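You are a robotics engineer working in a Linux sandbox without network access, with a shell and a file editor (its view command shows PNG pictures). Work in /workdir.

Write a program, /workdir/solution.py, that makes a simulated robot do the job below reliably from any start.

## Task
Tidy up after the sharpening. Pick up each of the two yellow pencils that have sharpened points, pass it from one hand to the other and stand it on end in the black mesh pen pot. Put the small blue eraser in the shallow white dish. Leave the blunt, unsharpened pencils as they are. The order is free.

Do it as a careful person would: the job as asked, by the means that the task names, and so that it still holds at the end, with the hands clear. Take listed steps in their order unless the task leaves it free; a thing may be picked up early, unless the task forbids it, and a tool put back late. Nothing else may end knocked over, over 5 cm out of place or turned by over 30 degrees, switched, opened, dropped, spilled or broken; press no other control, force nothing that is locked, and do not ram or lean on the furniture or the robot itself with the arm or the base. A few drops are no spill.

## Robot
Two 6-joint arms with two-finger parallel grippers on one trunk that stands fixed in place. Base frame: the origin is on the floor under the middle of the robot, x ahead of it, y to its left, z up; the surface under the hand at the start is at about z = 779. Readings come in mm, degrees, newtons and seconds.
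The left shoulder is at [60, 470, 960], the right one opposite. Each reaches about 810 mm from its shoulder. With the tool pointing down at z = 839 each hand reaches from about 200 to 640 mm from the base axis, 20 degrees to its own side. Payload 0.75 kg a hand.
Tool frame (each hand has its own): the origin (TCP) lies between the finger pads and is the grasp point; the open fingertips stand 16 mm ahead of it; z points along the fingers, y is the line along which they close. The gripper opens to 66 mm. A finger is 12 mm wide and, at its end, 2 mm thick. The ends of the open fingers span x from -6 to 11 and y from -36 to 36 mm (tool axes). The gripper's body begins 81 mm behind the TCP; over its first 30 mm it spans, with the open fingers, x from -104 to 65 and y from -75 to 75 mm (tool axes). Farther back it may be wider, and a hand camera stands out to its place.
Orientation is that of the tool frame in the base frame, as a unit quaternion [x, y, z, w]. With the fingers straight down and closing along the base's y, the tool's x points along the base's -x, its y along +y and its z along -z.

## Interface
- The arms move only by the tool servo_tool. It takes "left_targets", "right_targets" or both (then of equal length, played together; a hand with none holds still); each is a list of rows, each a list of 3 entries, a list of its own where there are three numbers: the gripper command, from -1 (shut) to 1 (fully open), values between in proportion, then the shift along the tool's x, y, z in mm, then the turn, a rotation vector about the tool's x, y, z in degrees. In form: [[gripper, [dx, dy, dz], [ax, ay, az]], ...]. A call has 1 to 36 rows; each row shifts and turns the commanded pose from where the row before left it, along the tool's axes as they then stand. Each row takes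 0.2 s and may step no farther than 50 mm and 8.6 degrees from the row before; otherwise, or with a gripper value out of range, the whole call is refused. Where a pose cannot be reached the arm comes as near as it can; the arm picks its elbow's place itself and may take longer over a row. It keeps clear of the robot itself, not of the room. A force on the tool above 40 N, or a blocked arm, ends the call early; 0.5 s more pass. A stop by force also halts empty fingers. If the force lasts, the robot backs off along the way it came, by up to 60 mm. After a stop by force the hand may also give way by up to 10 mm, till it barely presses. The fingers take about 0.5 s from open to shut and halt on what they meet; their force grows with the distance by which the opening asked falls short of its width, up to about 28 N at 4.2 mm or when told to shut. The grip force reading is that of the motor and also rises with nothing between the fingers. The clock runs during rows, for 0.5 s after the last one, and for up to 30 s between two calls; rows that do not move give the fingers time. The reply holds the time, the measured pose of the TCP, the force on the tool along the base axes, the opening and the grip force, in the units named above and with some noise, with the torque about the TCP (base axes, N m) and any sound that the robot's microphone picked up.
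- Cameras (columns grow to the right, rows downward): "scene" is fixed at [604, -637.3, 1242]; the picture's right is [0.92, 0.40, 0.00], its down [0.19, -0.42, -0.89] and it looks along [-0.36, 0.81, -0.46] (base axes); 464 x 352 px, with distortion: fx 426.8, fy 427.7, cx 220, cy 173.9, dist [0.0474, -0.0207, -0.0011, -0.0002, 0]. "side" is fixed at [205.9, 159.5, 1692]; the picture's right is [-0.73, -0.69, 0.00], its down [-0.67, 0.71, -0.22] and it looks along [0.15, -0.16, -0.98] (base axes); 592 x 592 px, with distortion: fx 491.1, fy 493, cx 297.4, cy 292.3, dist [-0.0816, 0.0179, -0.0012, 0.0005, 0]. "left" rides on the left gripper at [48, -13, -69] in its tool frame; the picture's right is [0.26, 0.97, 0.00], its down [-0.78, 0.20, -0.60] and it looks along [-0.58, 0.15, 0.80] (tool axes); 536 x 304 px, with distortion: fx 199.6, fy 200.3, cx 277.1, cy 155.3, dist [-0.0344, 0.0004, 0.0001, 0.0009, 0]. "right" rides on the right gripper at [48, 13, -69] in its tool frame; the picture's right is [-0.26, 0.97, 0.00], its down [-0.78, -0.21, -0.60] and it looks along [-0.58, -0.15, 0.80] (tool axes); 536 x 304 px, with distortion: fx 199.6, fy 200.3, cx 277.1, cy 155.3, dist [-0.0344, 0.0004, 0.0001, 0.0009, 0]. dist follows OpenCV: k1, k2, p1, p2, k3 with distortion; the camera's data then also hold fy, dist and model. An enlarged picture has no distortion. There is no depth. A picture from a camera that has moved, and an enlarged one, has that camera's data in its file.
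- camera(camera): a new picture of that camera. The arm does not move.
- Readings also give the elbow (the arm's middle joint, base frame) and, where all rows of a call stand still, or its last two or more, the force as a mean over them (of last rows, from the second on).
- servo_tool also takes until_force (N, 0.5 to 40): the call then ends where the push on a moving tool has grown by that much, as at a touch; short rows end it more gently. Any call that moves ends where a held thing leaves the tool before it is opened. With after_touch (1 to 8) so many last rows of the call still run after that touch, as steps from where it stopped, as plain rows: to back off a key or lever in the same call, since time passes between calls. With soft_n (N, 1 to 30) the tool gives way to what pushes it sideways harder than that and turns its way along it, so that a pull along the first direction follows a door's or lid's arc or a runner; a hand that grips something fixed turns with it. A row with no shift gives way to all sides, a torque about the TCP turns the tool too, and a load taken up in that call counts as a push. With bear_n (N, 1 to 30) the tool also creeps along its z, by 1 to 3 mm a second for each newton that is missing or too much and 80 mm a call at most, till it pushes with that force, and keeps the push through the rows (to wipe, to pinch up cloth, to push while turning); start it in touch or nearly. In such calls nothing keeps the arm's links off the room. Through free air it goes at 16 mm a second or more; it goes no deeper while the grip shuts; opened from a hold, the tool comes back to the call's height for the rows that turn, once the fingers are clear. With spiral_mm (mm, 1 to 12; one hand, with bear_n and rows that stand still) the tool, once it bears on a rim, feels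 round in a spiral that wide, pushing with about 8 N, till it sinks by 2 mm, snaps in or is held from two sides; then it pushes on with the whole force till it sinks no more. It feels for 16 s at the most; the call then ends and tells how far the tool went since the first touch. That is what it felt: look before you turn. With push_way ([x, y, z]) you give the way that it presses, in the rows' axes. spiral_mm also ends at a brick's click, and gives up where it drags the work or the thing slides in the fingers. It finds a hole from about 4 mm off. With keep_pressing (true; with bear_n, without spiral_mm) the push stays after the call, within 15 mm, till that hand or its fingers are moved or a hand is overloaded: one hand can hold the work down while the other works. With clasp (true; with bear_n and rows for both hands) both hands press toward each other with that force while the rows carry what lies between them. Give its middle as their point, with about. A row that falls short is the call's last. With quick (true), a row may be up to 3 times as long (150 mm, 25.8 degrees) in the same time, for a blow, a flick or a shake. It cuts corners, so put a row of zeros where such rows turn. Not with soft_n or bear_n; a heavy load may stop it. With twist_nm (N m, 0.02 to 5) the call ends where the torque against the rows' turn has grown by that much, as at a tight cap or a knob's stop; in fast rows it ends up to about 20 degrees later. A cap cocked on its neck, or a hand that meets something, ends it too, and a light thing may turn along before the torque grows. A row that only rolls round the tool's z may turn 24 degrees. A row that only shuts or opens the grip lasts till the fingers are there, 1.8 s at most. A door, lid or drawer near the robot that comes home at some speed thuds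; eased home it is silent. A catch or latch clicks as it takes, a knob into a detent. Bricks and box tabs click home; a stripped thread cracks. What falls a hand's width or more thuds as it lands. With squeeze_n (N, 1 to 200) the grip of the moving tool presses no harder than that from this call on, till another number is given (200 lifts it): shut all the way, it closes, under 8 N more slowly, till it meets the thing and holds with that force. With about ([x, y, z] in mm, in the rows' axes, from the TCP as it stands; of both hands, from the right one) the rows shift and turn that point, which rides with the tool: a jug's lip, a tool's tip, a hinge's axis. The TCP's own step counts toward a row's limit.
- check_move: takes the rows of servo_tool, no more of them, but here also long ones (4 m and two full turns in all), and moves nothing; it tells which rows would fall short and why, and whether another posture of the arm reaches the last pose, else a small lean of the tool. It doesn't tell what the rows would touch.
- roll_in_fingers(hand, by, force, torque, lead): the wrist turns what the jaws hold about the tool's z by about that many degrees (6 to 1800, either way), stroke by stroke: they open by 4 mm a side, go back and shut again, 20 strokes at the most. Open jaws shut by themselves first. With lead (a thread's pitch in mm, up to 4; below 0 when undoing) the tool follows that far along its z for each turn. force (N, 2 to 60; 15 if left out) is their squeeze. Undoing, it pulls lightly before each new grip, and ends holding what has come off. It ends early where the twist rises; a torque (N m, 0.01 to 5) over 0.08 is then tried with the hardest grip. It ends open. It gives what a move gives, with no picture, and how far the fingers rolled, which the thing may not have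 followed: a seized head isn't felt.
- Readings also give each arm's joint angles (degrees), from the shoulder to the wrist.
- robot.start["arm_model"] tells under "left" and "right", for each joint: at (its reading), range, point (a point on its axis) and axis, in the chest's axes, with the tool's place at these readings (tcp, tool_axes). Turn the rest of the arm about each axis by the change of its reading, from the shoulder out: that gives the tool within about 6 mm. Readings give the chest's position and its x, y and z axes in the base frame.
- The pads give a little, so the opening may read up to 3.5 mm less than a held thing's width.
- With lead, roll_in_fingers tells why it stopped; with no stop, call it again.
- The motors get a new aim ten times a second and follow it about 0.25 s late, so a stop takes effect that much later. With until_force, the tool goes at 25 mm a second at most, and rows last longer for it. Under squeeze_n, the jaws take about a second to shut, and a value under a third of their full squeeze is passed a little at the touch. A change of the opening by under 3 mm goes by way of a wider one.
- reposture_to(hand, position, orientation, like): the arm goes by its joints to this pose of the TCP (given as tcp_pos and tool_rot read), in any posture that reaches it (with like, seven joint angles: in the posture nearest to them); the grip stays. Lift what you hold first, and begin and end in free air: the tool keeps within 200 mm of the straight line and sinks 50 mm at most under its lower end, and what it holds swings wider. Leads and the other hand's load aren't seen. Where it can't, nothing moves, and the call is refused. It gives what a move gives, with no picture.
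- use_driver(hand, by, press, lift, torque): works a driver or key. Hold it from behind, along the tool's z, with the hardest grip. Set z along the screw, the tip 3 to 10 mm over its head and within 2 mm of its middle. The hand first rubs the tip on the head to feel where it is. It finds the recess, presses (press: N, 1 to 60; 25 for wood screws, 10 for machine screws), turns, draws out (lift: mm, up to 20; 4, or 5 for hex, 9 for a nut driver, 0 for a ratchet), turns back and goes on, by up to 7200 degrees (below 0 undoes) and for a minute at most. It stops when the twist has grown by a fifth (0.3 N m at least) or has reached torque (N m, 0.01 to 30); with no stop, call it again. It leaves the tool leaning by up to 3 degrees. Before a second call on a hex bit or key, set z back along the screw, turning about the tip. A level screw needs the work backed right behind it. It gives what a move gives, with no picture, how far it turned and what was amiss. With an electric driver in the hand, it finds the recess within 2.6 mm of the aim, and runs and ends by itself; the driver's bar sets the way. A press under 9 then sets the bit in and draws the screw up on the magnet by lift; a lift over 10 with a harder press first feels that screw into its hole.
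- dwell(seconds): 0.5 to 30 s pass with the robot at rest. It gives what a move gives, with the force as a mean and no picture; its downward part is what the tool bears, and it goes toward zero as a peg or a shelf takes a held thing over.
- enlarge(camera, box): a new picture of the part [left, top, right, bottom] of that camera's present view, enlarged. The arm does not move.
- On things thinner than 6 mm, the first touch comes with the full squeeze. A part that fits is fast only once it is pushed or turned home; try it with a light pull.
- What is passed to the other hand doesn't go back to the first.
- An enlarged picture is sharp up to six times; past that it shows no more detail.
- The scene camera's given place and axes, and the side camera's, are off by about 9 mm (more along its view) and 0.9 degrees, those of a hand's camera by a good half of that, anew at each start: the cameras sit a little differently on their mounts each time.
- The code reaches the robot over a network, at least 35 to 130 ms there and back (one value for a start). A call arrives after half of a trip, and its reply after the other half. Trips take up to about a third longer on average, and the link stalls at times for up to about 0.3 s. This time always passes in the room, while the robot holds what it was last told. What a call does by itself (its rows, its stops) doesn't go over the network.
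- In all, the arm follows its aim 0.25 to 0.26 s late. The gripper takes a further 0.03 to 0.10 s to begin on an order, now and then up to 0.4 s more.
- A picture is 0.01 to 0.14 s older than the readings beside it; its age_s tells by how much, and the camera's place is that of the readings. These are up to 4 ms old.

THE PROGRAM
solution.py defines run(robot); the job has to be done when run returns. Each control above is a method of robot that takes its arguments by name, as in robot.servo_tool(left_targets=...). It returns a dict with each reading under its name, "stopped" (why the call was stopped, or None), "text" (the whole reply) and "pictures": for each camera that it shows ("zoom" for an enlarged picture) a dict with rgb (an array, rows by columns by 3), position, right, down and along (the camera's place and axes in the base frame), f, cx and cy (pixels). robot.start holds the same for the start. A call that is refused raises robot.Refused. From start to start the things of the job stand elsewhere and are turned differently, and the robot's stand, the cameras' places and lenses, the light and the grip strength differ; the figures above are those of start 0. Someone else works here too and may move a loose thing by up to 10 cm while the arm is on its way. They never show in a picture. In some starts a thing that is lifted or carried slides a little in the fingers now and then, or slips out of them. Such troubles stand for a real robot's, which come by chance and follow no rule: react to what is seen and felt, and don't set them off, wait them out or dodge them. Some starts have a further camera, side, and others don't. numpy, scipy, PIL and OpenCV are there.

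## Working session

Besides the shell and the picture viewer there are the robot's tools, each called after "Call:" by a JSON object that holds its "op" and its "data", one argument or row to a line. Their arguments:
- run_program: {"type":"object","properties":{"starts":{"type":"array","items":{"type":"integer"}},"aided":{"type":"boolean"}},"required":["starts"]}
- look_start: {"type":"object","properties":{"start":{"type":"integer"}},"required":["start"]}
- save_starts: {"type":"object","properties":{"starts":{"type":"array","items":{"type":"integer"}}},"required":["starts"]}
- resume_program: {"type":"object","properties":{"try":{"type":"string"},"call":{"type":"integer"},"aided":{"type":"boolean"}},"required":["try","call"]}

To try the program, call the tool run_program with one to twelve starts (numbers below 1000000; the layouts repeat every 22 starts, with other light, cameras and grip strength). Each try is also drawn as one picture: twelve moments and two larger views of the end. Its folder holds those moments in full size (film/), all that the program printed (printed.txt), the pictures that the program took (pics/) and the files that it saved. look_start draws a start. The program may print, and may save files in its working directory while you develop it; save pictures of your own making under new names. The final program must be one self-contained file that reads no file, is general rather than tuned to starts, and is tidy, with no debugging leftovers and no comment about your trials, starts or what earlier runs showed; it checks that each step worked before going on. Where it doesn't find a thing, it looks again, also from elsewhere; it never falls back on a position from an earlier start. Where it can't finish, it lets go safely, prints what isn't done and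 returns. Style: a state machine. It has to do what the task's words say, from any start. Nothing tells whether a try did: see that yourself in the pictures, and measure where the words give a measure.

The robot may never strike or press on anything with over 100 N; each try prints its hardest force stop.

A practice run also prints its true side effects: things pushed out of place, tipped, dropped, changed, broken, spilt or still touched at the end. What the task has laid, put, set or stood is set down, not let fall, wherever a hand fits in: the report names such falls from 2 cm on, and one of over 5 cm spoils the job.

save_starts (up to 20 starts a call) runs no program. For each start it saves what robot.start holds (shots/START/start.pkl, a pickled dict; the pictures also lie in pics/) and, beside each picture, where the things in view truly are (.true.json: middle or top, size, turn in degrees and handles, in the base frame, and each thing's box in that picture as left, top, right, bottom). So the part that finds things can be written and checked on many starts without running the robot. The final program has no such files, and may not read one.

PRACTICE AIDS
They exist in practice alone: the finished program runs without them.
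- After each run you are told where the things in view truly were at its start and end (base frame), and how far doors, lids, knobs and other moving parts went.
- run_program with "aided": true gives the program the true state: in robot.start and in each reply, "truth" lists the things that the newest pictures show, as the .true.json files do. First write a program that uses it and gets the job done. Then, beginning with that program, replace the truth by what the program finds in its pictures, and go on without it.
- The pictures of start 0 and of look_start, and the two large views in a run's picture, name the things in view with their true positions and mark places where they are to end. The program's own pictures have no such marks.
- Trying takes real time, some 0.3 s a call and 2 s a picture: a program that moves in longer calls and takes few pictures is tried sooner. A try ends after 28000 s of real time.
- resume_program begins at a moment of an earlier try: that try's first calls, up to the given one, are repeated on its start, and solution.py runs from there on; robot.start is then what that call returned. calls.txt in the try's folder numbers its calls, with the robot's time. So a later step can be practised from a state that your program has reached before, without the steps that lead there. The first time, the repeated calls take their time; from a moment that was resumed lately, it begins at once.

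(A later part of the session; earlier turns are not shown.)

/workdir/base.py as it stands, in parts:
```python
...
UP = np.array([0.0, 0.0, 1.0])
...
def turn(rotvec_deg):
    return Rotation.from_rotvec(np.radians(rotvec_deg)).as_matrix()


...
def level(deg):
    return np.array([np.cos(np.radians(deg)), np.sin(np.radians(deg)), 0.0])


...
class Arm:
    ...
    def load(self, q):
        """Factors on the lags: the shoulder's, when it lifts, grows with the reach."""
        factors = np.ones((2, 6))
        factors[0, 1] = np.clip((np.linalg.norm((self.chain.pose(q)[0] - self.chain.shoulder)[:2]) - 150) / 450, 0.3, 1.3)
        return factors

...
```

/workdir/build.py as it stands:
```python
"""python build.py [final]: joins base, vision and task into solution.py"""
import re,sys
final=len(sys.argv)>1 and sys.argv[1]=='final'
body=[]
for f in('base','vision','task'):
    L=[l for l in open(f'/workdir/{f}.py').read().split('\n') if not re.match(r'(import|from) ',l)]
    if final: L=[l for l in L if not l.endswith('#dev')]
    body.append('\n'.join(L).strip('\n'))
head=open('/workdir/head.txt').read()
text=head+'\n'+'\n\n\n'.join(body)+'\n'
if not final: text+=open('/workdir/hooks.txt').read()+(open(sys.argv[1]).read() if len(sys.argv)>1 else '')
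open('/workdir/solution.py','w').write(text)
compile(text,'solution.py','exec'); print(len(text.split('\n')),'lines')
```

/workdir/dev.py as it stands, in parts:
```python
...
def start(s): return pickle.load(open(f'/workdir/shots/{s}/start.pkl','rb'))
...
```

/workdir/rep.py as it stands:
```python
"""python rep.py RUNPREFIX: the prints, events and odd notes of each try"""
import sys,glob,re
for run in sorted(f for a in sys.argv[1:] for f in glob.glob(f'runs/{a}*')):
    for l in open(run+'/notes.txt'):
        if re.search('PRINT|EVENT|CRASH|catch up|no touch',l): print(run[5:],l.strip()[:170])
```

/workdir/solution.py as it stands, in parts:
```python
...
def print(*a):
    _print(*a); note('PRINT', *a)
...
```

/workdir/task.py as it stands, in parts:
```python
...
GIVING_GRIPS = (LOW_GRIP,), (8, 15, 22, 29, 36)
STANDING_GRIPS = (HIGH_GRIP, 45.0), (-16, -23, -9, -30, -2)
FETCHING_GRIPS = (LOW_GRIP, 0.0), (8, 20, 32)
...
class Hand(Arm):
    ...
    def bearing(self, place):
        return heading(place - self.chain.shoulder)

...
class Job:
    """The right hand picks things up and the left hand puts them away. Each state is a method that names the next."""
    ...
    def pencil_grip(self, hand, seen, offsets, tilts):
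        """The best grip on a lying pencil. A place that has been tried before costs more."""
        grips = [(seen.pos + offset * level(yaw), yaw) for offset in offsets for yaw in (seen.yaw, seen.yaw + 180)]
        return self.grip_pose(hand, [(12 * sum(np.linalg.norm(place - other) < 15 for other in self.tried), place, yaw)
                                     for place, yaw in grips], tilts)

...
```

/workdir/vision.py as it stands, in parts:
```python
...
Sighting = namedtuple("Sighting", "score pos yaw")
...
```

Call:
{"op": "run_program", "data": {
  "starts": [3,26,28,34,35,10,2,4],
  "aided": true
}}

```text
start 3: the program ran to its end; ended at 411 s after 277 calls; force stops 0; side effects: none; picture: runs/026_start3/film.png
truly, at the start (base frame, mm): sharpened pencil middle [460.0, -80.0, 789.0], turned 180.0 degrees; pen pot top [486.0, 143.0, 764.0], turned 89.0 degrees; sharpened pencil middle [459.0, -155.0, 789.0], turned -174.0 degrees; small block eraser middle [457.0, -328.0, 789.0], turned -70.0 degrees; eraser dish middle [338.0, 108.0, 770.0], turned -85.0 degrees; sticky note middle [500.0, -202.0, 785.0], turned -84.0 degrees; steel ruler middle [303.0, -171.0, 780.0], turned -90.0 degrees; square work board middle [511.0, -201.0, 782.0], turned -89.0 degrees; sharpener rotor middle [323.0, 291.0, 874.0], turned to -0.0 degrees (shut 0.0, open 360.0); small block eraser middle [325.0, 87.0, 768.0], turned -82.0 degrees; small block eraser middle [322.0, 127.0, 768.0], turned -73.0 degrees; small block eraser middle [351.0, 129.0, 768.0], turned -91.0 degrees; electric pencil sharpener middle [323.0, 291.0, 840.0], turned -96.0 degrees; shavings bin middle [310.0, 303.0, 859.0], turned -96.0 degrees; small barrel plug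 middle [314.0, 237.0, 781.0], turned -6.0 degrees; pen pot middle [486.0, 143.0, 809.0], turned 89.0 degrees
truly, at the end (base frame, mm): sharpened pencil middle [505.0, 137.0, 841.0], turned 152.0 degrees; pen pot top [486.0, 143.0, 764.0], turned 89.0 degrees; sharpened pencil middle [501.0, 129.0, 842.0], turned 151.0 degrees; small block eraser middle [356.0, 92.0, 768.0], turned 3.0 degrees; eraser dish middle [339.0, 107.0, 770.0], turned -85.0 degrees; sharpener rotor middle [323.0, 291.0, 874.0], turned to -0.0 degrees (shut 0.0, open 360.0); shavings bin middle [310.0, 303.0, 859.0], turned -96.0 degrees; electric pencil sharpener middle [323.0, 291.0, 840.0], turned -96.0 degrees; small barrel plug middle [314.0, 237.0, 781.0], turned -6.0 degrees; steel ruler middle [303.0, -171.0, 780.0], turned -90.0 degrees; small block eraser middle [323.0, 125.0, 768.0], turned -73.0 degrees; small block eraser middle [352.0, 128.0, 768.0], turned -91.0 degrees; small block eraser middle [327.0, 86.0, 768.0], turned -82.0 degrees; sharpener lead middle [398.0, 372.0, 771.0]; pen pot middle [486.0, 143.0, 809.0], turned 89.0 degrees; sticky note middle [500.0, -202.0, 785.0], turned -84.0 degrees
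truly, parts that move: sharpener rotor turns from 0 (shut) to 360 (open) degrees: -0 at the start, -0 to -0 on the way, -0 at the end
PASS_PENCIL: the right arm was stopped: the held thing left the tool
RECOVER: the pencil is not in the right hand

start 26: the program ran to its end; ended at 465 s after 290 calls; force stops 0; side effects: none; picture: runs/026_start26/film.png
truly, at the start (base frame, mm): sharpened pencil middle [510.0, -80.0, 789.0], turned 180.0 degrees; pen pot top [563.0, 63.0, 764.0], turned 100.0 degrees; sharpened pencil middle [509.0, -155.0, 789.0], turned -174.0 degrees; small block eraser middle [557.0, -274.0, 789.0], turned 30.0 degrees; eraser dish middle [442.0, 21.0, 770.0], turned 164.0 degrees; steel ruler middle [353.0, -171.0, 780.0], turned -90.0 degrees; sharpener rotor middle [373.0, 291.0, 874.0], turned to -0.0 degrees (shut 0.0, open 360.0); small block eraser middle [427.0, 40.0, 768.0], turned 167.0 degrees; electric pencil sharpener middle [373.0, 291.0, 840.0], turned -96.0 degrees; shavings bin middle [360.0, 303.0, 859.0], turned -96.0 degrees; small barrel plug middle [364.0, 237.0, 781.0], turned -6.0 degrees; small block eraser middle [457.0, 1.0, 768.0], turned 158.0 degrees; small block eraser middle [465.0, 29.0, 768.0], turned 176.0 degrees; sticky note middle [550.0, -202.0, 785.0], turned -84.0 degrees; square work board middle [561.0, -201.0, 782.0], turned -89.0 degrees; pen pot middle [563.0, 63.0, 809.0], turned 100.0 degrees
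truly, at the end (base frame, mm): sharpened pencil middle [587.0, -125.0, 789.0], turned 143.0 degrees; pen pot top [563.0, 63.0, 764.0], turned 100.0 degrees; sharpened pencil middle [582.0, 57.0, 842.0], turned 149.0 degrees; small block eraser middle [420.0, 12.0, 768.0], turned -14.0 degrees; eraser dish middle [443.0, 19.0, 770.0], turned 164.0 degrees; sharpener rotor middle [373.0, 291.0, 874.0], turned to -0.0 degrees (shut 0.0, open 360.0); shavings bin middle [360.0, 303.0, 859.0], turned -96.0 degrees; electric pencil sharpener middle [373.0, 291.0, 840.0], turned -96.0 degrees; small barrel plug middle [364.0, 237.0, 781.0], turned -6.0 degrees; steel ruler middle [353.0, -171.0, 780.0], turned -90.0 degrees; sharpener lead middle [448.0, 372.0, 771.0]; extension cord middle [434.0, 281.0, 710.0]; small block eraser middle [428.0, 39.0, 768.0], turned 167.0 degrees; sticky note middle [550.0, -202.0, 785.0], turned -84.0 degrees; square work board middle [562.0, -201.0, 782.0], turned -89.0 degrees; small block eraser middle [467.0, 28.0, 768.0], turned 176.0 degrees
truly, parts that move: sharpener rotor turns from 0 (shut) to 360 (open) degrees: -0 at the start, -0 to -0 on the way, -0 at the end
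STAND_PENCIL: the left arm was stopped: the held thing left the tool
RECOVER: the pencil is not in the left hand
PICK_PENCIL: no grip on the pencil was found
PICK_PENCIL: no grip on the pencil was found
PICK_PENCIL: no grip on the pencil was found
PICK_PENCIL: no grip on the pencil was found
Not done: 1 of the sharpened pencils not seen standing in the pot.

start 28: the program ran to its end; ended at 451 s after 283 calls; force stops 0; side effects: none; picture: runs/026_start28/film.png
truly, at the start (base frame, mm): sharpened pencil middle [460.0, -80.0, 789.0], turned 180.0 degrees; pen pot top [478.0, 22.0, 764.0], turned -23.0 degrees; sharpened pencil middle [459.0, -155.0, 789.0], turned -174.0 degrees; small block eraser middle [461.0, -283.0, 789.0], turned 15.0 degrees; eraser dish middle [320.0, 92.0, 770.0], turned -95.0 degrees; sticky note middle [500.0, -202.0, 785.0], turned -84.0 degrees; square work board middle [511.0, -201.0, 782.0], turned -89.0 degrees; steel ruler middle [303.0, -171.0, 780.0], turned -90.0 degrees; small block eraser middle [304.0, 73.0, 768.0], turned -92.0 degrees; small block eraser middle [307.0, 113.0, 768.0], turned -83.0 degrees; electric pencil sharpener middle [323.0, 291.0, 840.0], turned -96.0 degrees; small block eraser middle [336.0, 111.0, 768.0], turned -101.0 degrees; shavings bin middle [310.0, 303.0, 859.0], turned -96.0 degrees; thick cable connector middle [484.0, -574.0, 788.0], turned 27.0 degrees; unsharpened pencil middle [747.0, -271.0, 820.0], turned -171.0 degrees; small barrel plug middle [314.0, 237.0, 781.0], turned -6.0 degrees
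truly, at the end (base frame, mm): sharpened pencil middle [489.0, 5.0, 841.0], turned 129.0 degrees; pen pot top [478.0, 22.0, 764.0], turned -23.0 degrees; sharpened pencil middle [461.0, -94.0, 789.0], turned -66.0 degrees; small block eraser middle [329.0, 66.0, 768.0], turned -96.0 degrees; eraser dish middle [321.0, 91.0, 770.0], turned -95.0 degrees; shavings bin middle [310.0, 303.0, 859.0], turned -96.0 degrees; electric pencil sharpener middle [323.0, 291.0, 840.0], turned -96.0 degrees; small barrel plug middle [314.0, 237.0, 781.0], turned -6.0 degrees; steel ruler middle [303.0, -171.0, 780.0], turned -90.0 degrees; small block eraser middle [308.0, 112.0, 768.0], turned -83.0 degrees; small block eraser middle [337.0, 109.0, 768.0], turned -101.0 degrees; sharpener lead middle [398.0, 372.0, 771.0]; small block eraser middle [305.0, 72.0, 768.0], turned -92.0 degrees; extension cord middle [384.0, 281.0, 710.0]; sticky note middle [501.0, -202.0, 785.0], turned -84.0 degrees; square work board middle [512.0, -201.0, 782.0], turned -89.0 degrees
STAND_PENCIL: the left arm was stopped: the held thing left the tool
RECOVER: the pencil is not in the left hand
PICK_PENCIL: no grip on the pencil was found
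PICK_PENCIL: no grip on the pencil was found
PICK_PENCIL: no grip on the pencil was found
PICK_PENCIL: no grip on the pencil was found
Not done: 1 of the sharpened pencils not seen standing in the pot.

start 34: the program ran to its end; ended at 891 s after 516 calls; force stops 0; side effects: none; picture: runs/026_start34/film.png
truly, at the start (base frame, mm): sharpened pencil middle [460.0, -30.0, 789.0], turned -180.0 degrees; pen pot top [485.0, 111.0, 764.0], turned -152.0 degrees; sharpened pencil middle [459.0, -105.0, 789.0], turned -174.0 degrees; small block eraser middle [525.0, -200.0, 789.0], turned -177.0 degrees; eraser dish middle [321.0, 152.0, 770.0], turned 142.0 degrees; small block eraser middle [328.0, 128.0, 768.0], turned 136.0 degrees; small block eraser middle [346.0, 151.0, 768.0], turned 154.0 degrees; small block eraser middle [314.0, 176.0, 768.0], turned 145.0 degrees; pen pot middle [485.0, 111.0, 809.0], turned -152.0 degrees; electric pencil sharpener middle [323.0, 341.0, 840.0], turned -96.0 degrees; small barrel plug middle [314.0, 287.0, 781.0], turned -6.0 degrees; steel ruler middle [303.0, -121.0, 780.0], turned -90.0 degrees; sticky note middle [500.0, -152.0, 785.0], turned -84.0 degrees; square work board middle [512.0, -151.0, 782.0], turned -89.0 degrees; extension cord middle [384.0, 331.0, 710.0]; sharpener lead middle [398.0, 422.0, 771.0]
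truly, at the end (base frame, mm): sharpened pencil middle [570.0, 55.0, 764.0], turned 173.0 degrees; pen pot top [485.0, 111.0, 764.0], turned -152.0 degrees; sharpened pencil middle [500.0, 99.0, 841.0], turned 146.0 degrees; small block eraser middle [298.0, 152.0, 768.0], turned 141.0 degrees; eraser dish middle [322.0, 151.0, 770.0], turned 142.0 degrees; electric pencil sharpener middle [323.0, 341.0, 840.0], turned -96.0 degrees; small barrel plug middle [314.0, 287.0, 781.0], turned -6.0 degrees; small block eraser middle [315.0, 175.0, 768.0], turned 145.0 degrees; steel ruler middle [303.0, -121.0, 780.0], turned -90.0 degrees; small block eraser middle [347.0, 150.0, 768.0], turned 154.0 degrees; small block eraser middle [329.0, 127.0, 768.0], turned 136.0 degrees; pen pot middle [485.0, 111.0, 809.0], turned -152.0 degrees; sharpener lead middle [398.0, 422.0, 771.0]; sticky note middle [502.0, -152.0, 785.0], turned -84.0 degrees; extension cord middle [384.0, 331.0, 710.0]; square work board middle [513.0, -151.0, 782.0], turned -90.0 degrees
truly, parts that move: clamp lever turns from -3 (shut) to 75 (open) degrees: -0.5 at the start, -0.5 to -0.5 on the way, -0.5 at the end
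STAND_PENCIL: the left arm was stopped: the held thing left the tool
RECOVER: the pencil is not in the left hand
PICK_PENCIL: no sharpened pencil was found
PICK_PENCIL: no sharpened pencil was found
PICK_PENCIL: no sharpened pencil was found
PICK_PENCIL: no sharpened pencil was found
PICK_ERASER: the eraser is not where it was
Not done: 1 of the sharpened pencils not seen standing in the pot.

start 35: the program ran to its end; ended at 431 s after 293 calls; force stops 0; side effects: none; picture: runs/026_start35/film.png
truly, at the start (base frame, mm): sharpened pencil middle [510.0, -30.0, 789.0], turned 180.0 degrees; pen pot top [602.0, 173.0, 764.0], turned 25.0 degrees; sharpened pencil middle [509.0, -105.0, 789.0], turned -174.0 degrees; small block eraser middle [568.0, -191.0, 789.0], turned 180.0 degrees; eraser dish middle [363.0, 142.0, 770.0], turned 45.0 degrees; small block eraser middle [359.0, 118.0, 768.0], turned 57.0 degrees; small block eraser middle [339.0, 138.0, 768.0], turned 39.0 degrees; small block eraser middle [387.0, 146.0, 768.0], turned 48.0 degrees; steel ruler middle [353.0, -121.0, 780.0], turned -90.0 degrees; sharpener rotor middle [373.0, 341.0, 874.0], turned to -0.0 degrees (shut 0.0, open 360.0); small barrel plug middle [364.0, 287.0, 781.0], turned -6.0 degrees; electric pencil sharpener middle [373.0, 341.0, 840.0], turned -96.0 degrees; shavings bin middle [360.0, 353.0, 859.0], turned -96.0 degrees; sticky note middle [550.0, -152.0, 785.0], turned -84.0 degrees; square work board middle [561.0, -151.0, 782.0], turned -89.0 degrees; pen pot middle [602.0, 173.0, 809.0], turned 25.0 degrees
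truly, at the end (base frame, mm): sharpened pencil middle [622.0, 171.0, 842.0], turned 157.0 degrees; pen pot top [602.0, 173.0, 764.0], turned 25.0 degrees; sharpened pencil middle [618.0, 160.0, 842.0], turned 152.0 degrees; small block eraser middle [361.0, 170.0, 768.0], turned 46.0 degrees; eraser dish middle [360.0, 147.0, 770.0], turned 48.0 degrees; sharpener rotor middle [373.0, 341.0, 874.0], turned to -0.0 degrees (shut 0.0, open 360.0); shavings bin middle [360.0, 353.0, 859.0], turned -96.0 degrees; electric pencil sharpener middle [373.0, 341.0, 840.0], turned -96.0 degrees; small barrel plug middle [364.0, 287.0, 781.0], turned -6.0 degrees; steel ruler middle [353.0, -121.0, 780.0], turned -90.0 degrees; small block eraser middle [337.0, 141.0, 768.0], turned 41.0 degrees; small block eraser middle [358.0, 122.0, 768.0], turned 59.0 degrees; small block eraser middle [385.0, 150.0, 768.0], turned 50.0 degrees; sharpener lead middle [448.0, 422.0, 771.0]; sticky note middle [550.0, -152.0, 785.0], turned -84.0 degrees; extension cord middle [434.0, 331.0, 710.0]
truly, parts that move: sharpener rotor turns from 0 (shut) to 360 (open) degrees: -0 at the start, -0 to -0 on the way, -0 at the end; clamp lever turns from -3 (shut) to 75 (open) degrees: -0.5 at the start, -0.5 to -0.5 on the way, -0.5 at the end
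PASS_PENCIL: the pencil's width is not clear

start 10: the program ran to its end; ended at 461 s after 305 calls; force stops 0; side effects: none; picture: runs/026_start10/film.png
truly, at the start (base frame, mm): sharpened pencil middle [510.0, -30.0, 789.0], turned 180.0 degrees; pen pot top [503.0, 120.0, 764.0], turned 108.0 degrees; sharpened pencil middle [509.0, -105.0, 789.0], turned -174.0 degrees; small block eraser middle [456.0, -231.0, 789.0], turned 65.0 degrees; eraser dish middle [311.0, 111.0, 770.0], turned -114.0 degrees; steel ruler middle [353.0, -121.0, 780.0], turned -90.0 degrees; small block eraser middle [332.0, 123.0, 768.0], turned -120.0 degrees; small block eraser middle [306.0, 135.0, 768.0], turned -102.0 degrees; small block eraser middle [290.0, 99.0, 768.0], turned -111.0 degrees; sticky note middle [550.0, -152.0, 785.0], turned -84.0 degrees; pen pot middle [503.0, 120.0, 809.0], turned 108.0 degrees; electric pencil sharpener middle [373.0, 341.0, 840.0], turned -96.0 degrees; shavings bin middle [360.0, 353.0, 859.0], turned -96.0 degrees; square work board middle [562.0, -151.0, 782.0], turned -89.0 degrees; small barrel plug middle [364.0, 287.0, 781.0], turned -6.0 degrees; extension cord middle [434.0, 331.0, 710.0]
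truly, at the end (base frame, mm): sharpened pencil middle [572.0, 43.0, 764.0], turned -170.0 degrees; pen pot top [503.0, 120.0, 764.0], turned 109.0 degrees; sharpened pencil middle [520.0, 111.0, 841.0], turned 143.0 degrees; small block eraser middle [315.0, 85.0, 768.0], turned -113.0 degrees; eraser dish middle [312.0, 109.0, 770.0], turned -114.0 degrees; electric pencil sharpener middle [373.0, 341.0, 840.0], turned -96.0 degrees; small barrel plug middle [364.0, 287.0, 781.0], turned -6.0 degrees; steel ruler middle [353.0, -121.0, 780.0], turned -90.0 degrees; small block eraser middle [307.0, 133.0, 768.0], turned -102.0 degrees; small block eraser middle [333.0, 121.0, 768.0], turned -120.0 degrees; small block eraser middle [290.0, 96.0, 768.0], turned -111.0 degrees; pen pot middle [503.0, 120.0, 809.0], turned 109.0 degrees; sharpener lead middle [448.0, 422.0, 771.0]; sticky note middle [551.0, -153.0, 785.0], turned -84.0 degrees; extension cord middle [434.0, 331.0, 710.0]; square work board middle [563.0, -152.0, 782.0], turned -89.0 degrees
STAND_PENCIL: the left arm was stopped: the held thing left the tool
RECOVER: the pencil is not in the left hand
PICK_PENCIL: no grip on the pencil was found
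PICK_PENCIL: no grip on the pencil was found
PICK_PENCIL: no grip on the pencil was found
PICK_PENCIL: no grip on the pencil was found
Not done: 1 of the sharpened pencils not seen standing in the pot.

start 2: the program ran to its end; ended at 467 s after 299 calls; force stops 0; side effects: none; picture: runs/026_start2/film.png
truly, at the start (base frame, mm): sharpened pencil middle [510.0, -30.0, 789.0], turned 180.0 degrees; pen pot top [496.0, 141.0, 764.0], turned 162.0 degrees; sharpened pencil middle [509.0, -105.0, 789.0], turned -174.0 degrees; small block eraser middle [526.0, -203.0, 789.0], turned 133.0 degrees; eraser dish middle [341.0, 180.0, 770.0], turned 13.0 degrees; electric pencil sharpener middle [373.0, 341.0, 840.0], turned -96.0 degrees; small block eraser middle [364.0, 170.0, 768.0], turned 16.0 degrees; small barrel plug middle [364.0, 287.0, 781.0], turned -6.0 degrees; small block eraser middle [318.0, 190.0, 768.0], turned 7.0 degrees; small block eraser middle [325.0, 161.0, 768.0], turned 25.0 degrees; pen pot middle [496.0, 141.0, 809.0], turned 162.0 degrees; extension cord middle [434.0, 331.0, 710.0]; steel ruler middle [353.0, -121.0, 780.0], turned -90.0 degrees; sharpener lead middle [448.0, 422.0, 771.0]; sticky note middle [550.0, -152.0, 785.0], turned -84.0 degrees; square work board middle [561.0, -151.0, 782.0], turned -89.0 degrees
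truly, at the end (base frame, mm): sharpened pencil middle [588.0, -28.0, 789.0], turned 163.0 degrees; pen pot top [496.0, 141.0, 764.0], turned 162.0 degrees; sharpened pencil middle [513.0, 131.0, 842.0], turned 145.0 degrees; small block eraser middle [359.0, 197.0, 768.0], turned -166.0 degrees; eraser dish middle [342.0, 179.0, 770.0], turned 13.0 degrees; shavings bin middle [360.0, 353.0, 859.0], turned -96.0 degrees; electric pencil sharpener middle [373.0, 341.0, 840.0], turned -96.0 degrees; small barrel plug middle [364.0, 287.0, 781.0], turned -6.0 degrees; small block eraser middle [319.0, 189.0, 768.0], turned 7.0 degrees; small block eraser middle [326.0, 160.0, 768.0], turned 25.0 degrees; small block eraser middle [365.0, 169.0, 768.0], turned 15.0 degrees; steel ruler middle [353.0, -121.0, 780.0], turned -90.0 degrees; pen pot middle [496.0, 141.0, 809.0], turned 162.0 degrees; sharpener lead middle [448.0, 422.0, 771.0]; extension cord middle [434.0, 331.0, 710.0]; sticky note middle [550.0, -156.0, 785.0], turned -83.0 degrees
STAND_PENCIL: the left arm was stopped: the held thing left the tool
RECOVER: the pencil is not in the left hand
PICK_PENCIL: no grip on the pencil was found
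PICK_PENCIL: no grip on the pencil was found
PICK_PENCIL: no grip on the pencil was found
PICK_PENCIL: no grip on the pencil was found
Not done: 1 of the sharpened pencils not seen standing in the pot.

start 4: the program ran to its end; ended at 440 s after 285 calls; force stops 0; side effects: none; picture: runs/026_start4/film.png
truly, at the start (base frame, mm): sharpened pencil middle [510.0, -80.0, 789.0], turned 180.0 degrees; pen pot top [563.0, 63.0, 764.0], turned 100.0 degrees; sharpened pencil middle [509.0, -155.0, 789.0], turned -174.0 degrees; small block eraser middle [557.0, -274.0, 789.0], turned 30.0 degrees; eraser dish middle [442.0, 21.0, 770.0], turned 164.0 degrees; small block eraser middle [427.0, 41.0, 768.0], turned 167.0 degrees; small block eraser middle [465.0, 29.0, 768.0], turned 176.0 degrees; small block eraser middle [457.0, 1.0, 768.0], turned 158.0 degrees; small barrel plug middle [364.0, 237.0, 781.0], turned -6.0 degrees; electric pencil sharpener middle [373.0, 291.0, 840.0], turned -96.0 degrees; shavings bin middle [360.0, 303.0, 859.0], turned -96.0 degrees; pen pot middle [563.0, 63.0, 809.0], turned 100.0 degrees; steel ruler middle [353.0, -171.0, 780.0], turned -90.0 degrees; sticky note middle [550.0, -202.0, 785.0], turned -84.0 degrees; square work board middle [562.0, -201.0, 782.0], turned -89.0 degrees; extension cord middle [434.0, 281.0, 710.0]
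truly, at the end (base frame, mm): sharpened pencil middle [578.0, 50.0, 842.0], turned 140.0 degrees; pen pot top [563.0, 63.0, 764.0], turned 100.0 degrees; sharpened pencil middle [602.0, 4.0, 764.0], turned 174.0 degrees; small block eraser middle [418.0, 14.0, 768.0], turned -15.0 degrees; eraser dish middle [443.0, 20.0, 770.0], turned 164.0 degrees; electric pencil sharpener middle [373.0, 291.0, 840.0], turned -96.0 degrees; small barrel plug middle [364.0, 237.0, 781.0], turned -6.0 degrees; steel ruler middle [353.0, -171.0, 780.0], turned -90.0 degrees; sharpener lead middle [448.0, 372.0, 771.0]; extension cord middle [434.0, 281.0, 710.0]; small block eraser middle [428.0, 39.0, 768.0], turned 167.0 degrees; sticky note middle [552.0, -203.0, 785.0], turned -84.0 degrees; small block eraser middle [466.0, 28.0, 768.0], turned 176.0 degrees; square work board middle [563.0, -202.0, 782.0], turned -89.0 degrees; small block eraser middle [458.0, 0.0, 768.0], turned 158.0 degrees; pen pot middle [563.0, 63.0, 809.0], turned 100.0 degrees
STAND_PENCIL: the left arm was stopped: the held thing left the tool
RECOVER: the pencil is not in the left hand
PICK_PENCIL: no grip on the pencil was found
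PICK_PENCIL: no grip on the pencil was found
PICK_PENCIL: no grip on the pencil was found
PICK_PENCIL: no grip on the pencil was found
Not done: 1 of the sharpened pencils not seen standing in the pot.
```

```bash
cd /workdir && cat > t31.py <<'E'
import pickle,builtins,numpy as np
builtins.note=lambda *a:None
import task
from task import *
st=pickle.load(open('shots/2/start.pkl','rb'))
class R: start=st
job=Job(R())
print(job.left.chain.limits, job.left.chain.upper+job.left.chain.fore, job.left.chain.hand)
cases=[((587,-125,789),143,(563,63)),((461,-94,789),-66,(478,22)),((570,55,764),173,(485,111)),((572,43,764),-170,(503,120)),((588,-28,789),163,(496,141)),((602,4,764),174,(563,63))]
for p,yaw,pot in cases:
    for stand in (True,False):
        job.pot=np.r_[pot,764.]; b=job.left.bearing(job.pot)
        job.standing=[(-12*level(b),turn([0,0,b])@turn([0,26,0])@UP)] if stand else []
        seen=Sighting(1,np.array(p,float),yaw)
        r=[job.pencil_grip(job.left,seen,*g) for g in (STANDING_GRIPS,((62,45,30),(-16,-23,-9,-30,-2,-36)),((-65,-40,-20,0,20,40,65),(0,8,16,24,30,36)))]
        print(p,stand,[None if x is None else (round((x[0]-seen.pos)@level(x[1])),x[1],x[2]) for x in r])
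E
python t31.py; grep -E "level|inspect sharp" runs/026_start2/notes.txt runs/026_start34/notes.txt runs/026_start3/notes.txt| cut -c1-200 | head -40; python rep.py 026_start35 026_start34
```

```text
[[-175.  175.]
 [-104.   70.]
 [   2.  178.]
 [-175.  175.]
 [-105.  126.]
 [-175.  175.]] 605.8628192974427 199.7120427014855
(587, -125, 789) True [None, None, None]
(587, -125, 789) False [None, None, None]
(461, -94, 789) True [None, None, None]
(461, -94, 789) False [None, None, None]
(570, 55, 764) True [None, None, None]
(570, 55, 764) False [None, None, None]
(572, 43, 764) True [(62, -170, -30), (62, -170, -30), (-65, 10, 30)]
(572, 43, 764) False [(62, -170, -30), (62, -170, -30), (-65, 10, 30)]
(588, -28, 789) True [(62, 163, -30), (62, 163, -36), (-65, 343, 36)]
(588, -28, 789) False [(62, 163, -30), (62, 163, -36), (-65, 343, 36)]
(602, 4, 764) True [None, None, None]
(602, 4, 764) False [None, None, None]
runs/026_start2/notes.txt:[c17 v10 22s] inspect sharpened pencil right [514.  -42.  788.9] Sighting(score=0.5113013386726379, pos=([527.97, -36.32, 788.9 ]), yaw=1.5095004318475618) True
runs/026_start2/notes.txt:[c67 v24 103s] level [ 518.39 -116.21  788.9 ] 1.0
runs/026_start2/notes.txt:[c67 v24 103s] level [654.64 -39.59 763.9 ] 0.58
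runs/026_start2/notes.txt:[c67 v24 103s] inspect sharpened pencil right [ 532.77 -113.67  788.9 ] Sighting(score=0.5188828706741333, pos=([ 518.39, -116.21,  788.9 ]), yaw=7.7634735338157395) True
runs/026_start2/notes.txt:[c146 v43 220s] inspect sharpened pencil left [506.  138.  788.9] None False
runs/026_start2/notes.txt:[c150 v46 228s] inspect sharpened pencil left [380.  278.  788.9] None False
runs/026_start2/notes.txt:[c152 v47 233s] level [592.22 -38.65 787.54] 1.0
runs/026_start2/notes.txt:[c152 v47 233s] inspect sharpened pencil right [596.  -38.  788.9] Sighting(score=0.4756165146827698, pos=([592.22, -38.65, 787.54]), yaw=166.1414091445068) True
runs/026_start2/notes.txt:[c162 v48 251s] inspect sharpened pencil left [506.  138.  788.9] None False
runs/026_start2/notes.txt:[c166 v51 258s] inspect sharpened pencil left [382.  276.  788.9] None False
runs/026_start2/notes.txt:[c168 v52 263s] level [592.61 -38.45 785.96] 1.0
runs/026_start2/notes.txt:[c168 v52 263s] inspect sharpened pencil right [596.  -38.  788.9] Sighting(score=0.4765301048755646, pos=([592.61, -38.45, 785.96]), yaw=165.97529338310625) True
runs/026_start2/notes.txt:[c178 v53 281s] inspect sharpened pencil left [506.  138.  788.9] None False
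runs/026_start2/notes.txt:[c182 v56 289s] inspect sharpened pencil left [382.  276.  788.9] None False
runs/026_start2/notes.txt:[c184 v57 294s] level [592.   -38.3  787.47] 1.0
runs/026_start2/notes.txt:[c184 v57 294s] inspect sharpened pencil right [596.  -38.  788.9] Sighting(score=0.4684012532234192, pos=([592.  , -38.3 , 787.47]), yaw=166.1373922551764) True
runs/026_start2/notes.txt:[c194 v58 312s] inspect sharpened pencil left [506.  138.  788.9] None False
runs/026_start2/notes.txt:[c198 v61 320s] inspect sharpened pencil left [382.  276.  788.9] None False
runs/026_start2/notes.txt:[c200 v62 325s] level [592.31 -38.55 787.36] 1.0
runs/026_start2/notes.txt:[c200 v62 325s] inspect sharpened pencil right [596.  -38.  788.9] Sighting(score=0.47299498319625854, pos=([592.31, -38.55, 787.36]), yaw=165.9719586644004) True
runs/026_start34/notes.txt:[c35 v20 62s] inspect sharpened pencil right [440.   -6.  788.9] Sighting(score=0.4824067950248718, pos=([460.98, -13.74, 788.9 ]), yaw=2.7221136933514773) True
runs/026_start34/notes.txt:[c87 v34 140s] level [463.13 -88.85 788.9 ] 1.01
runs/026_start34/notes.txt:[c87 v34 140s] level [635.83  74.08 763.9 ] 0.23
runs/026_start34/notes.txt:[c87 v34 140s] inspect sharpened pencil right [459.01 -86.16 788.9 ] Sighting(score=0.4827825725078583, pos=([463.13, -88.85, 788.9 ]), yaw=8.041207582741084) True
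runs/026_start34/notes.txt:[c161 v51 247s] level [618.01 153.42 763.9 ] 0.43
runs/026_start34/notes.txt:[c161 v51 247s] level [341.65 290.97 763.9 ] 0.22
runs/026_start34/notes.txt:[c161 v51 247s] inspect sharpened pencil left [494.  114.  788.9] None False
runs/026_start34/notes.txt:[c165 v54 253s] level [571.87  52.42 777.84] 1.0
runs/026_start34/notes.txt:[c166 v55 253s] level [590.09 224.45 763.9 ] 0.44
runs/026_start34/notes.txt:[c166 v55 253s] level [586.87 225.76 763.9 ] 0.47
runs/026_start34/notes.txt:[c166 v55 253s] inspect sharpened pencil left [562.   22.  788.9] None False
runs/026_start34/notes.txt:[c168 v56 258s] inspect sharpened pencil left [414.  248.  788.9] None False
runs/026_start34/notes.txt:[c170 v57 263s] level [583.49  69.81 763.9 ] 0.63
runs/026_start34/notes.txt:[c170 v57 263s] inspect sharpened pencil right [ 674.  -174.   788.9] None False
runs/026_start34/notes.txt:[c176 v60 277s] inspect sharpened pencil left [222.  104.  788.9] None False
runs/026_start34/notes.txt:[c180 v62 286s] level [ 319.47 -189.37  769.41] 1.0
runs/026_start34/notes.txt:[c181 v63 286s] inspect sharpened pencil left [298.  -32.  788.9] None False
runs/026_start34/notes.txt:[c183 v64 289s] level [ 322.81 -233.42  763.9 ] 0.65
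runs/026_start34/notes.txt:[c183 v64 289s] inspect sharpened pencil left [330.  -40.  788.9] None False
runs/026_start34/notes.txt:[c190 v67 304s] level [ 313.08 -184.68  763.9 ] 0.57
026_start34 [c69 v29 106s] EVENT injected drop ('STAND_PENCIL', 1, 'left', 0, 0.4) [473.7, 23.2, 1040.9] None
026_start34 [c70 v29 110s] EVENT the held thing left the tool thud
026_start34 [c70 v29 110s] PRINT STAND_PENCIL: the left arm was stopped: the held thing left the tool
026_start34 [c71 v29 111s] PRINT RECOVER: the pencil is not in the left hand
026_start34 [c77 v29 127s] catch up {} [-1.12 -0.11 -4.  ]
026_start34 [c78 v29 128s] catch up {} [ 0.97 -0.07  6.7 ]
026_start34 [c217 v79 357s] PRINT PICK_PENCIL: no sharpened pencil was found
026_start34 [c223 v79 370s] catch up {} [-0.94  1.12  7.05]
026_start34 [c224 v79 370s] catch up {} [-1.96  0.59  6.32]
026_start34 [c287 v109 494s] PRINT PICK_PENCIL: no sharpened pencil was found
026_start34 [c290 v109 500s] catch up {} [-0.43 -0.1   7.81]
026_start34 [c291 v109 501s] catch up {} [-2.2  -0.23  6.54]
026_start34 [c347 v135 614s] PRINT PICK_PENCIL: no sharpened pencil was found
026_start34 [c350 v135 621s] catch up {} [0.15 1.54 5.92]
026_start34 [c351 v135 622s] catch up {} [-1.01 -1.14  8.01]
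026_start34 [c409 v163 739s] PRINT PICK_PENCIL: no sharpened pencil was found
026_start34 [c415 v163 752s] catch up {} [-0.91  0.65  6.96]
026_start34 [c416 v163 753s] catch up {} [-1.11 -0.34  6.32]
026_start34 [c464 v171 817s] PRINT PICK_ERASER: the eraser is not where it was
026_start34 [c467 v171 823s] catch up {} [-1.32 -0.12  7.14]
026_start34 [c468 v171 824s] catch up {} [-0.31 -1.67  7.47]
026_start34 [c516 v181 891s] PRINT Not done: 1 of the sharpened pencils not seen standing in the pot.
026_start35 [c55 v19 74s] PRINT PASS_PENCIL: the pencil's width is not clear
026_start35 [c59 v19 82s] catch up {} [-0.63  3.05  1.26]
026_start35 [c60 v19 83s] catch up {} [-1.91 -2.74  9.78]
```

```bash
cd /workdir && sed -i 's/(-16, -23, -9, -30, -2)/(-16, -23, -9, -29, -2, -35)/' task.py && python build.py x_drop.txt && cp task.py old/task_027.py
```

```text
1606 lines
```

Call:
{"op": "run_program", "data": {
  "starts": [2,7,1,43,20,21],
  "aided": true
}}

```text
start 2: the program ran to its end; ended at 789 s after 449 calls; force stops 0; side effects: none; picture: runs/027_start2/film.png
truly, at the start (base frame, mm): sharpened pencil middle [510.0, -30.0, 789.0], turned 180.0 degrees; pen pot top [496.0, 141.0, 764.0], turned 162.0 degrees; sharpened pencil middle [509.0, -105.0, 789.0], turned -174.0 degrees; small block eraser middle [526.0, -203.0, 789.0], turned 133.0 degrees; eraser dish middle [341.0, 180.0, 770.0], turned 13.0 degrees; electric pencil sharpener middle [373.0, 341.0, 840.0], turned -96.0 degrees; small block eraser middle [364.0, 170.0, 768.0], turned 16.0 degrees; small barrel plug middle [364.0, 287.0, 781.0], turned -6.0 degrees; small block eraser middle [318.0, 190.0, 768.0], turned 7.0 degrees; small block eraser middle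 [325.0, 161.0, 768.0], turned 25.0 degrees; pen pot middle [496.0, 141.0, 809.0], turned 162.0 degrees; extension cord middle [434.0, 331.0, 710.0]; steel ruler middle [353.0, -121.0, 780.0], turned -90.0 degrees; sharpener lead middle [448.0, 422.0, 771.0]; sticky note middle [550.0, -152.0, 785.0], turned -84.0 degrees; square work board middle [561.0, -151.0, 782.0], turned -89.0 degrees
truly, at the end (base frame, mm): sharpened pencil middle [529.0, 17.0, 784.0], turned 112.0 degrees; pen pot top [496.0, 141.0, 764.0], turned 162.0 degrees; sharpened pencil middle [514.0, 133.0, 842.0], turned 142.0 degrees; small block eraser middle [356.0, 199.0, 768.0], turned -167.0 degrees; eraser dish middle [341.0, 183.0, 770.0], turned 12.0 degrees; electric pencil sharpener middle [373.0, 341.0, 840.0], turned -96.0 degrees; small barrel plug middle [364.0, 287.0, 781.0], turned -6.0 degrees; small block eraser middle [319.0, 192.0, 768.0], turned 6.0 degrees; small block eraser middle [325.0, 163.0, 768.0], turned 24.0 degrees; small block eraser middle [365.0, 171.0, 768.0], turned 20.0 degrees; steel ruler middle [353.0, -121.0, 780.0], turned -90.0 degrees; pen pot middle [496.0, 141.0, 809.0], turned 162.0 degrees; sharpener lead middle [448.0, 422.0, 771.0]; extension cord middle [434.0, 331.0, 710.0]; sticky note middle [551.0, -153.0, 785.0], turned -84.0 degrees; square work board middle [562.0, -152.0, 782.0], turned -89.0 degrees
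STAND_PENCIL: the left arm was stopped: the held thing left the tool
RECOVER: the pencil is not in the left hand
PICK_PENCIL: no grip on the pencil was found
PICK_PENCIL: no grip on the pencil was found
PICK_PENCIL: no sharpened pencil was found
PICK_PENCIL: no grip on the pencil was found
PICK_ERASER: the eraser is not where it was
Not done: 1 of the sharpened pencils not seen standing in the pot.

start 7: the program ran to its end; ended at 330 s after 226 calls; force stops 0; side effects: none; picture: runs/027_start7/film.png
truly, at the start (base frame, mm): sharpened pencil middle [460.0, -80.0, 789.0], turned 180.0 degrees; pen pot top [519.0, 107.0, 764.0], turned -144.0 degrees; sharpened pencil middle [459.0, -155.0, 789.0], turned -174.0 degrees; small block eraser middle [490.0, -291.0, 789.0], turned -113.0 degrees; eraser dish middle [360.0, 108.0, 770.0], turned -174.0 degrees; steel ruler middle [303.0, -171.0, 780.0], turned -90.0 degrees; sticky note middle [500.0, -202.0, 785.0], turned -84.0 degrees; electric pencil sharpener middle [323.0, 291.0, 840.0], turned -96.0 degrees; small block eraser middle [339.0, 120.0, 768.0], turned -171.0 degrees; shavings bin middle [310.0, 303.0, 859.0], turned -96.0 degrees; small block eraser middle [378.0, 125.0, 768.0], turned -162.0 degrees; square work board middle [511.0, -201.0, 782.0], turned -89.0 degrees; small block eraser middle [382.0, 96.0, 768.0], turned -180.0 degrees; small barrel plug middle [314.0, 237.0, 781.0], turned -6.0 degrees; pen pot middle [519.0, 107.0, 809.0], turned -144.0 degrees; extension cord middle [384.0, 281.0, 710.0]
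truly, at the end (base frame, mm): sharpened pencil middle [529.0, 89.0, 842.0], turned 132.0 degrees; pen pot top [519.0, 107.0, 764.0], turned -144.0 degrees; sharpened pencil middle [534.0, 95.0, 841.0], turned 132.0 degrees; small block eraser middle [343.0, 92.0, 768.0], turned -174.0 degrees; eraser dish middle [361.0, 107.0, 770.0], turned -173.0 degrees; shavings bin middle [310.0, 303.0, 859.0], turned -96.0 degrees; electric pencil sharpener middle [323.0, 291.0, 840.0], turned -96.0 degrees; small barrel plug middle [314.0, 237.0, 781.0], turned -6.0 degrees; steel ruler middle [303.0, -171.0, 780.0], turned -90.0 degrees; small block eraser middle [340.0, 119.0, 768.0], turned -170.0 degrees; small block eraser middle [379.0, 123.0, 768.0], turned -161.0 degrees; sharpener lead middle [398.0, 372.0, 771.0]; small block eraser middle [383.0, 94.0, 768.0], turned -179.0 degrees; extension cord middle [384.0, 281.0, 710.0]; sticky note middle [501.0, -201.0, 785.0], turned -84.0 degrees; square work board middle [512.0, -200.0, 782.0], turned -90.0 degrees
STAND_PENCIL: the left arm was stopped: the held thing left the tool
RECOVER: the pencil is not in the left hand

start 1: the program ran to its end; ended at 403 s after 277 calls; force stops 0; side effects: none; picture: runs/027_start1/film.png
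truly, at the start (base frame, mm): sharpened pencil middle [510.0, -30.0, 789.0], turned 180.0 degrees; pen pot top [641.0, 85.0, 764.0], turned -130.0 degrees; sharpened pencil middle [509.0, -105.0, 789.0], turned -174.0 degrees; small block eraser middle [495.0, -246.0, 789.0], turned 109.0 degrees; eraser dish middle [371.0, 191.0, 770.0], turned -10.0 degrees; steel ruler middle [353.0, -121.0, 780.0], turned -90.0 degrees; small block eraser middle [349.0, 180.0, 768.0], turned 2.0 degrees; small block eraser middle [354.0, 209.0, 768.0], turned -16.0 degrees; small block eraser middle [388.0, 173.0, 768.0], turned -7.0 degrees; electric pencil sharpener middle [373.0, 341.0, 840.0], turned -96.0 degrees; shavings bin middle [360.0, 353.0, 859.0], turned -96.0 degrees; small barrel plug middle [364.0, 287.0, 781.0], turned -6.0 degrees; sticky note middle [550.0, -152.0, 785.0], turned -84.0 degrees; square work board middle [562.0, -151.0, 782.0], turned -89.0 degrees; extension cord middle [434.0, 331.0, 710.0]; pen pot middle [641.0, 85.0, 809.0], turned -130.0 degrees
truly, at the end (base frame, mm): sharpened pencil middle [650.0, 64.0, 843.0], turned 144.0 degrees; pen pot top [641.0, 85.0, 764.0], turned -130.0 degrees; sharpened pencil middle [656.0, 72.0, 841.0], turned 139.0 degrees; small block eraser middle [398.0, 203.0, 768.0], turned -8.0 degrees; eraser dish middle [375.0, 193.0, 770.0], turned -10.0 degrees; shavings bin middle [360.0, 353.0, 859.0], turned -96.0 degrees; electric pencil sharpener middle [373.0, 341.0, 840.0], turned -96.0 degrees; small barrel plug middle [364.0, 287.0, 781.0], turned -6.0 degrees; small block eraser middle [358.0, 211.0, 768.0], turned -16.0 degrees; small block eraser middle [353.0, 182.0, 768.0], turned 2.0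 degrees; steel ruler middle [353.0, -121.0, 780.0], turned -90.0 degrees; small block eraser middle [392.0, 168.0, 768.0], turned -3.0 degrees; sharpener lead middle [448.0, 422.0, 771.0]; extension cord middle [434.0, 331.0, 710.0]; sticky note middle [551.0, -155.0, 785.0], turned -84.0 degrees; square work board middle [562.0, -154.0, 782.0], turned -89.0 degrees
PASS_PENCIL: the right arm was stopped: the held thing left the tool
RECOVER: the pencil is not in the right hand

start 43: the program ran to its end; ended at 388 s after 256 calls; force stops 0; side effects: none; picture: runs/027_start43/film.png
truly, at the start (base frame, mm): sharpened pencil middle [510.0, -30.0, 789.0], turned 180.0 degrees; pen pot top [553.0, 174.0, 764.0], turned 113.0 degrees; sharpened pencil middle [509.0, -105.0, 789.0], turned -174.0 degrees; small block eraser middle [500.0, -248.0, 789.0], turned 136.0 degrees; eraser dish middle [363.0, 157.0, 770.0], turned -56.0 degrees; steel ruler middle [353.0, -121.0, 780.0], turned -90.0 degrees; sticky note middle [550.0, -152.0, 785.0], turned -84.0 degrees; small block eraser middle [362.0, 132.0, 768.0], turned -53.0 degrees; square work board middle [562.0, -151.0, 782.0], turned -89.0 degrees; small block eraser middle [340.0, 165.0, 768.0], turned -44.0 degrees; small block eraser middle [364.0, 182.0, 768.0], turned -62.0 degrees; electric pencil sharpener middle [373.0, 341.0, 840.0], turned -96.0 degrees; shavings bin middle [360.0, 353.0, 859.0], turned -96.0 degrees; small barrel plug middle [364.0, 287.0, 781.0], turned -6.0 degrees; pen pot middle [553.0, 174.0, 809.0], turned 113.0 degrees; thick cable connector middle [534.0, -524.0, 788.0], turned 27.0 degrees
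truly, at the end (base frame, mm): sharpened pencil middle [570.0, 163.0, 841.0], turned 147.0 degrees; pen pot top [553.0, 174.0, 764.0], turned 113.0 degrees; sharpened pencil middle [561.0, 153.0, 843.0], turned 139.0 degrees; small block eraser middle [383.0, 147.0, 768.0], turned 124.0 degrees; eraser dish middle [364.0, 156.0, 770.0], turned -56.0 degrees; shavings bin middle [360.0, 353.0, 859.0], turned -96.0 degrees; electric pencil sharpener middle [373.0, 341.0, 840.0], turned -96.0 degrees; small barrel plug middle [364.0, 287.0, 781.0], turned -6.0 degrees; small block eraser middle [340.0, 165.0, 768.0], turned -44.0 degrees; small block eraser middle [365.0, 181.0, 768.0], turned -62.0 degrees; steel ruler middle [353.0, -121.0, 780.0], turned -90.0 degrees; small block eraser middle [363.0, 131.0, 768.0], turned -53.0 degrees; sharpener lead middle [448.0, 422.0, 771.0]; pen pot middle [553.0, 174.0, 809.0], turned 113.0 degrees; extension cord middle [434.0, 331.0, 710.0]; sticky note middle [551.0, -151.0, 785.0], turned -84.0 degrees
PASS_PENCIL: the right arm was stopped: the held thing left the tool
RECOVER: the pencil is not in the right hand

start 20: the program ran to its end; ended at 363 s after 256 calls; force stops 0; side effects: none; picture: runs/027_start20/film.png
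truly, at the start (base frame, mm): sharpened pencil middle [460.0, -30.0, 789.0], turned 180.0 degrees; pen pot top [465.0, 166.0, 764.0], turned -49.0 degrees; sharpened pencil middle [459.0, -105.0, 789.0], turned -174.0 degrees; small block eraser middle [401.0, -162.0, 789.0], turned -170.0 degrees; eraser dish middle [291.0, 161.0, 770.0], turned 99.0 degrees; pen pot middle [465.0, 166.0, 809.0], turned -49.0 degrees; electric pencil sharpener middle [323.0, 341.0, 840.0], turned -96.0 degrees; shavings bin middle [310.0, 353.0, 859.0], turned -96.0 degrees; small block eraser middle [302.0, 183.0, 768.0], turned 102.0 degrees; small block eraser middle [309.0, 144.0, 768.0], turned 111.0 degrees; small barrel plug middle [314.0, 287.0, 781.0], turned -6.0 degrees; small block eraser middle [280.0, 139.0, 768.0], turned 93.0 degrees; extension cord middle [384.0, 331.0, 710.0]; sharpener lead middle [398.0, 422.0, 771.0]; steel ruler middle [303.0, -121.0, 780.0], turned -90.0 degrees; sticky note middle [500.0, -152.0, 785.0], turned -84.0 degrees
truly, at the end (base frame, mm): sharpened pencil middle [481.0, 153.0, 842.0], turned 162.0 degrees; pen pot top [465.0, 166.0, 764.0], turned -49.0 degrees; sharpened pencil middle [484.0, 161.0, 841.0], turned 162.0 degrees; small block eraser middle [278.0, 177.0, 768.0], turned 101.0 degrees; eraser dish middle [293.0, 159.0, 770.0], turned 99.0 degrees; shavings bin middle [310.0, 353.0, 859.0], turned -96.0 degrees; electric pencil sharpener middle [323.0, 341.0, 840.0], turned -96.0 degrees; small barrel plug middle [314.0, 287.0, 781.0], turned -6.0 degrees; small block eraser middle [305.0, 181.0, 768.0], turned 102.0 degrees; small block eraser middle [282.0, 137.0, 768.0], turned 93.0 degrees; steel ruler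 middle [303.0, -121.0, 780.0], turned -90.0 degrees; small block eraser middle [311.0, 141.0, 768.0], turned 111.0 degrees; pen pot middle [465.0, 166.0, 809.0], turned -49.0 degrees; sharpener lead middle [398.0, 422.0, 771.0]; sticky note middle [501.0, -156.0, 785.0], turned -84.0 degrees; extension cord middle [384.0, 331.0, 710.0]
PICK_PENCIL: the pencil has been moved

start 21: the program ran to its end; ended at 360 s after 254 calls; force stops 0; side effects: none; picture: runs/027_start21/film.png
truly, at the start (base frame, mm): sharpened pencil middle [510.0, -30.0, 789.0], turned 180.0 degrees; pen pot top [553.0, 174.0, 764.0], turned 113.0 degrees; sharpened pencil middle [509.0, -105.0, 789.0], turned -174.0 degrees; small block eraser middle [500.0, -248.0, 789.0], turned 136.0 degrees; eraser dish middle [363.0, 157.0, 770.0], turned -56.0 degrees; electric pencil sharpener middle [373.0, 341.0, 840.0], turned -96.0 degrees; shavings bin middle [360.0, 353.0, 859.0], turned -96.0 degrees; small block eraser middle [364.0, 182.0, 768.0], turned -62.0 degrees; small block eraser middle [340.0, 165.0, 768.0], turned -44.0 degrees; small barrel plug middle [364.0, 287.0, 781.0], turned -6.0 degrees; small block eraser middle [362.0, 132.0, 768.0], turned -53.0 degrees; steel ruler middle [353.0, -121.0, 780.0], turned -90.0 degrees; pen pot middle [553.0, 174.0, 809.0], turned 113.0 degrees; extension cord middle [434.0, 331.0, 710.0]; sharpener lead middle [448.0, 422.0, 771.0]; sticky note middle [550.0, -152.0, 785.0], turned -84.0 degrees
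truly, at the end (base frame, mm): sharpened pencil middle [571.0, 166.0, 841.0], turned 153.0 degrees; pen pot top [553.0, 174.0, 764.0], turned 113.0 degrees; sharpened pencil middle [562.0, 153.0, 843.0], turned 142.0 degrees; small block eraser middle [385.0, 146.0, 768.0], turned 124.0 degrees; eraser dish middle [364.0, 156.0, 770.0], turned -56.0 degrees; electric pencil sharpener middle [373.0, 341.0, 840.0], turned -96.0 degrees; small barrel plug middle [364.0, 287.0, 781.0], turned -6.0 degrees; small block eraser middle [341.0, 164.0, 768.0], turned -44.0 degrees; small block eraser middle [365.0, 180.0, 768.0], turned -62.0 degrees; steel ruler middle [353.0, -121.0, 780.0], turned -90.0 degrees; small block eraser middle [364.0, 131.0, 768.0], turned -53.0 degrees; sharpener lead middle [448.0, 422.0, 771.0]; pen pot middle [553.0, 174.0, 809.0], turned 113.0 degrees; extension cord middle [434.0, 331.0, 710.0]; sticky note middle [551.0, -152.0, 785.0], turned -84.0 degrees; square work board middle [562.0, -151.0, 782.0], turned -89.0 degrees
truly, parts that move: clamp lever turns from -3 (shut) to 75 (open) degrees: -0.5 at the start, -0.5 to -0.5 on the way, -0.5 at the end
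PICK_PENCIL: the pencil has been moved
```

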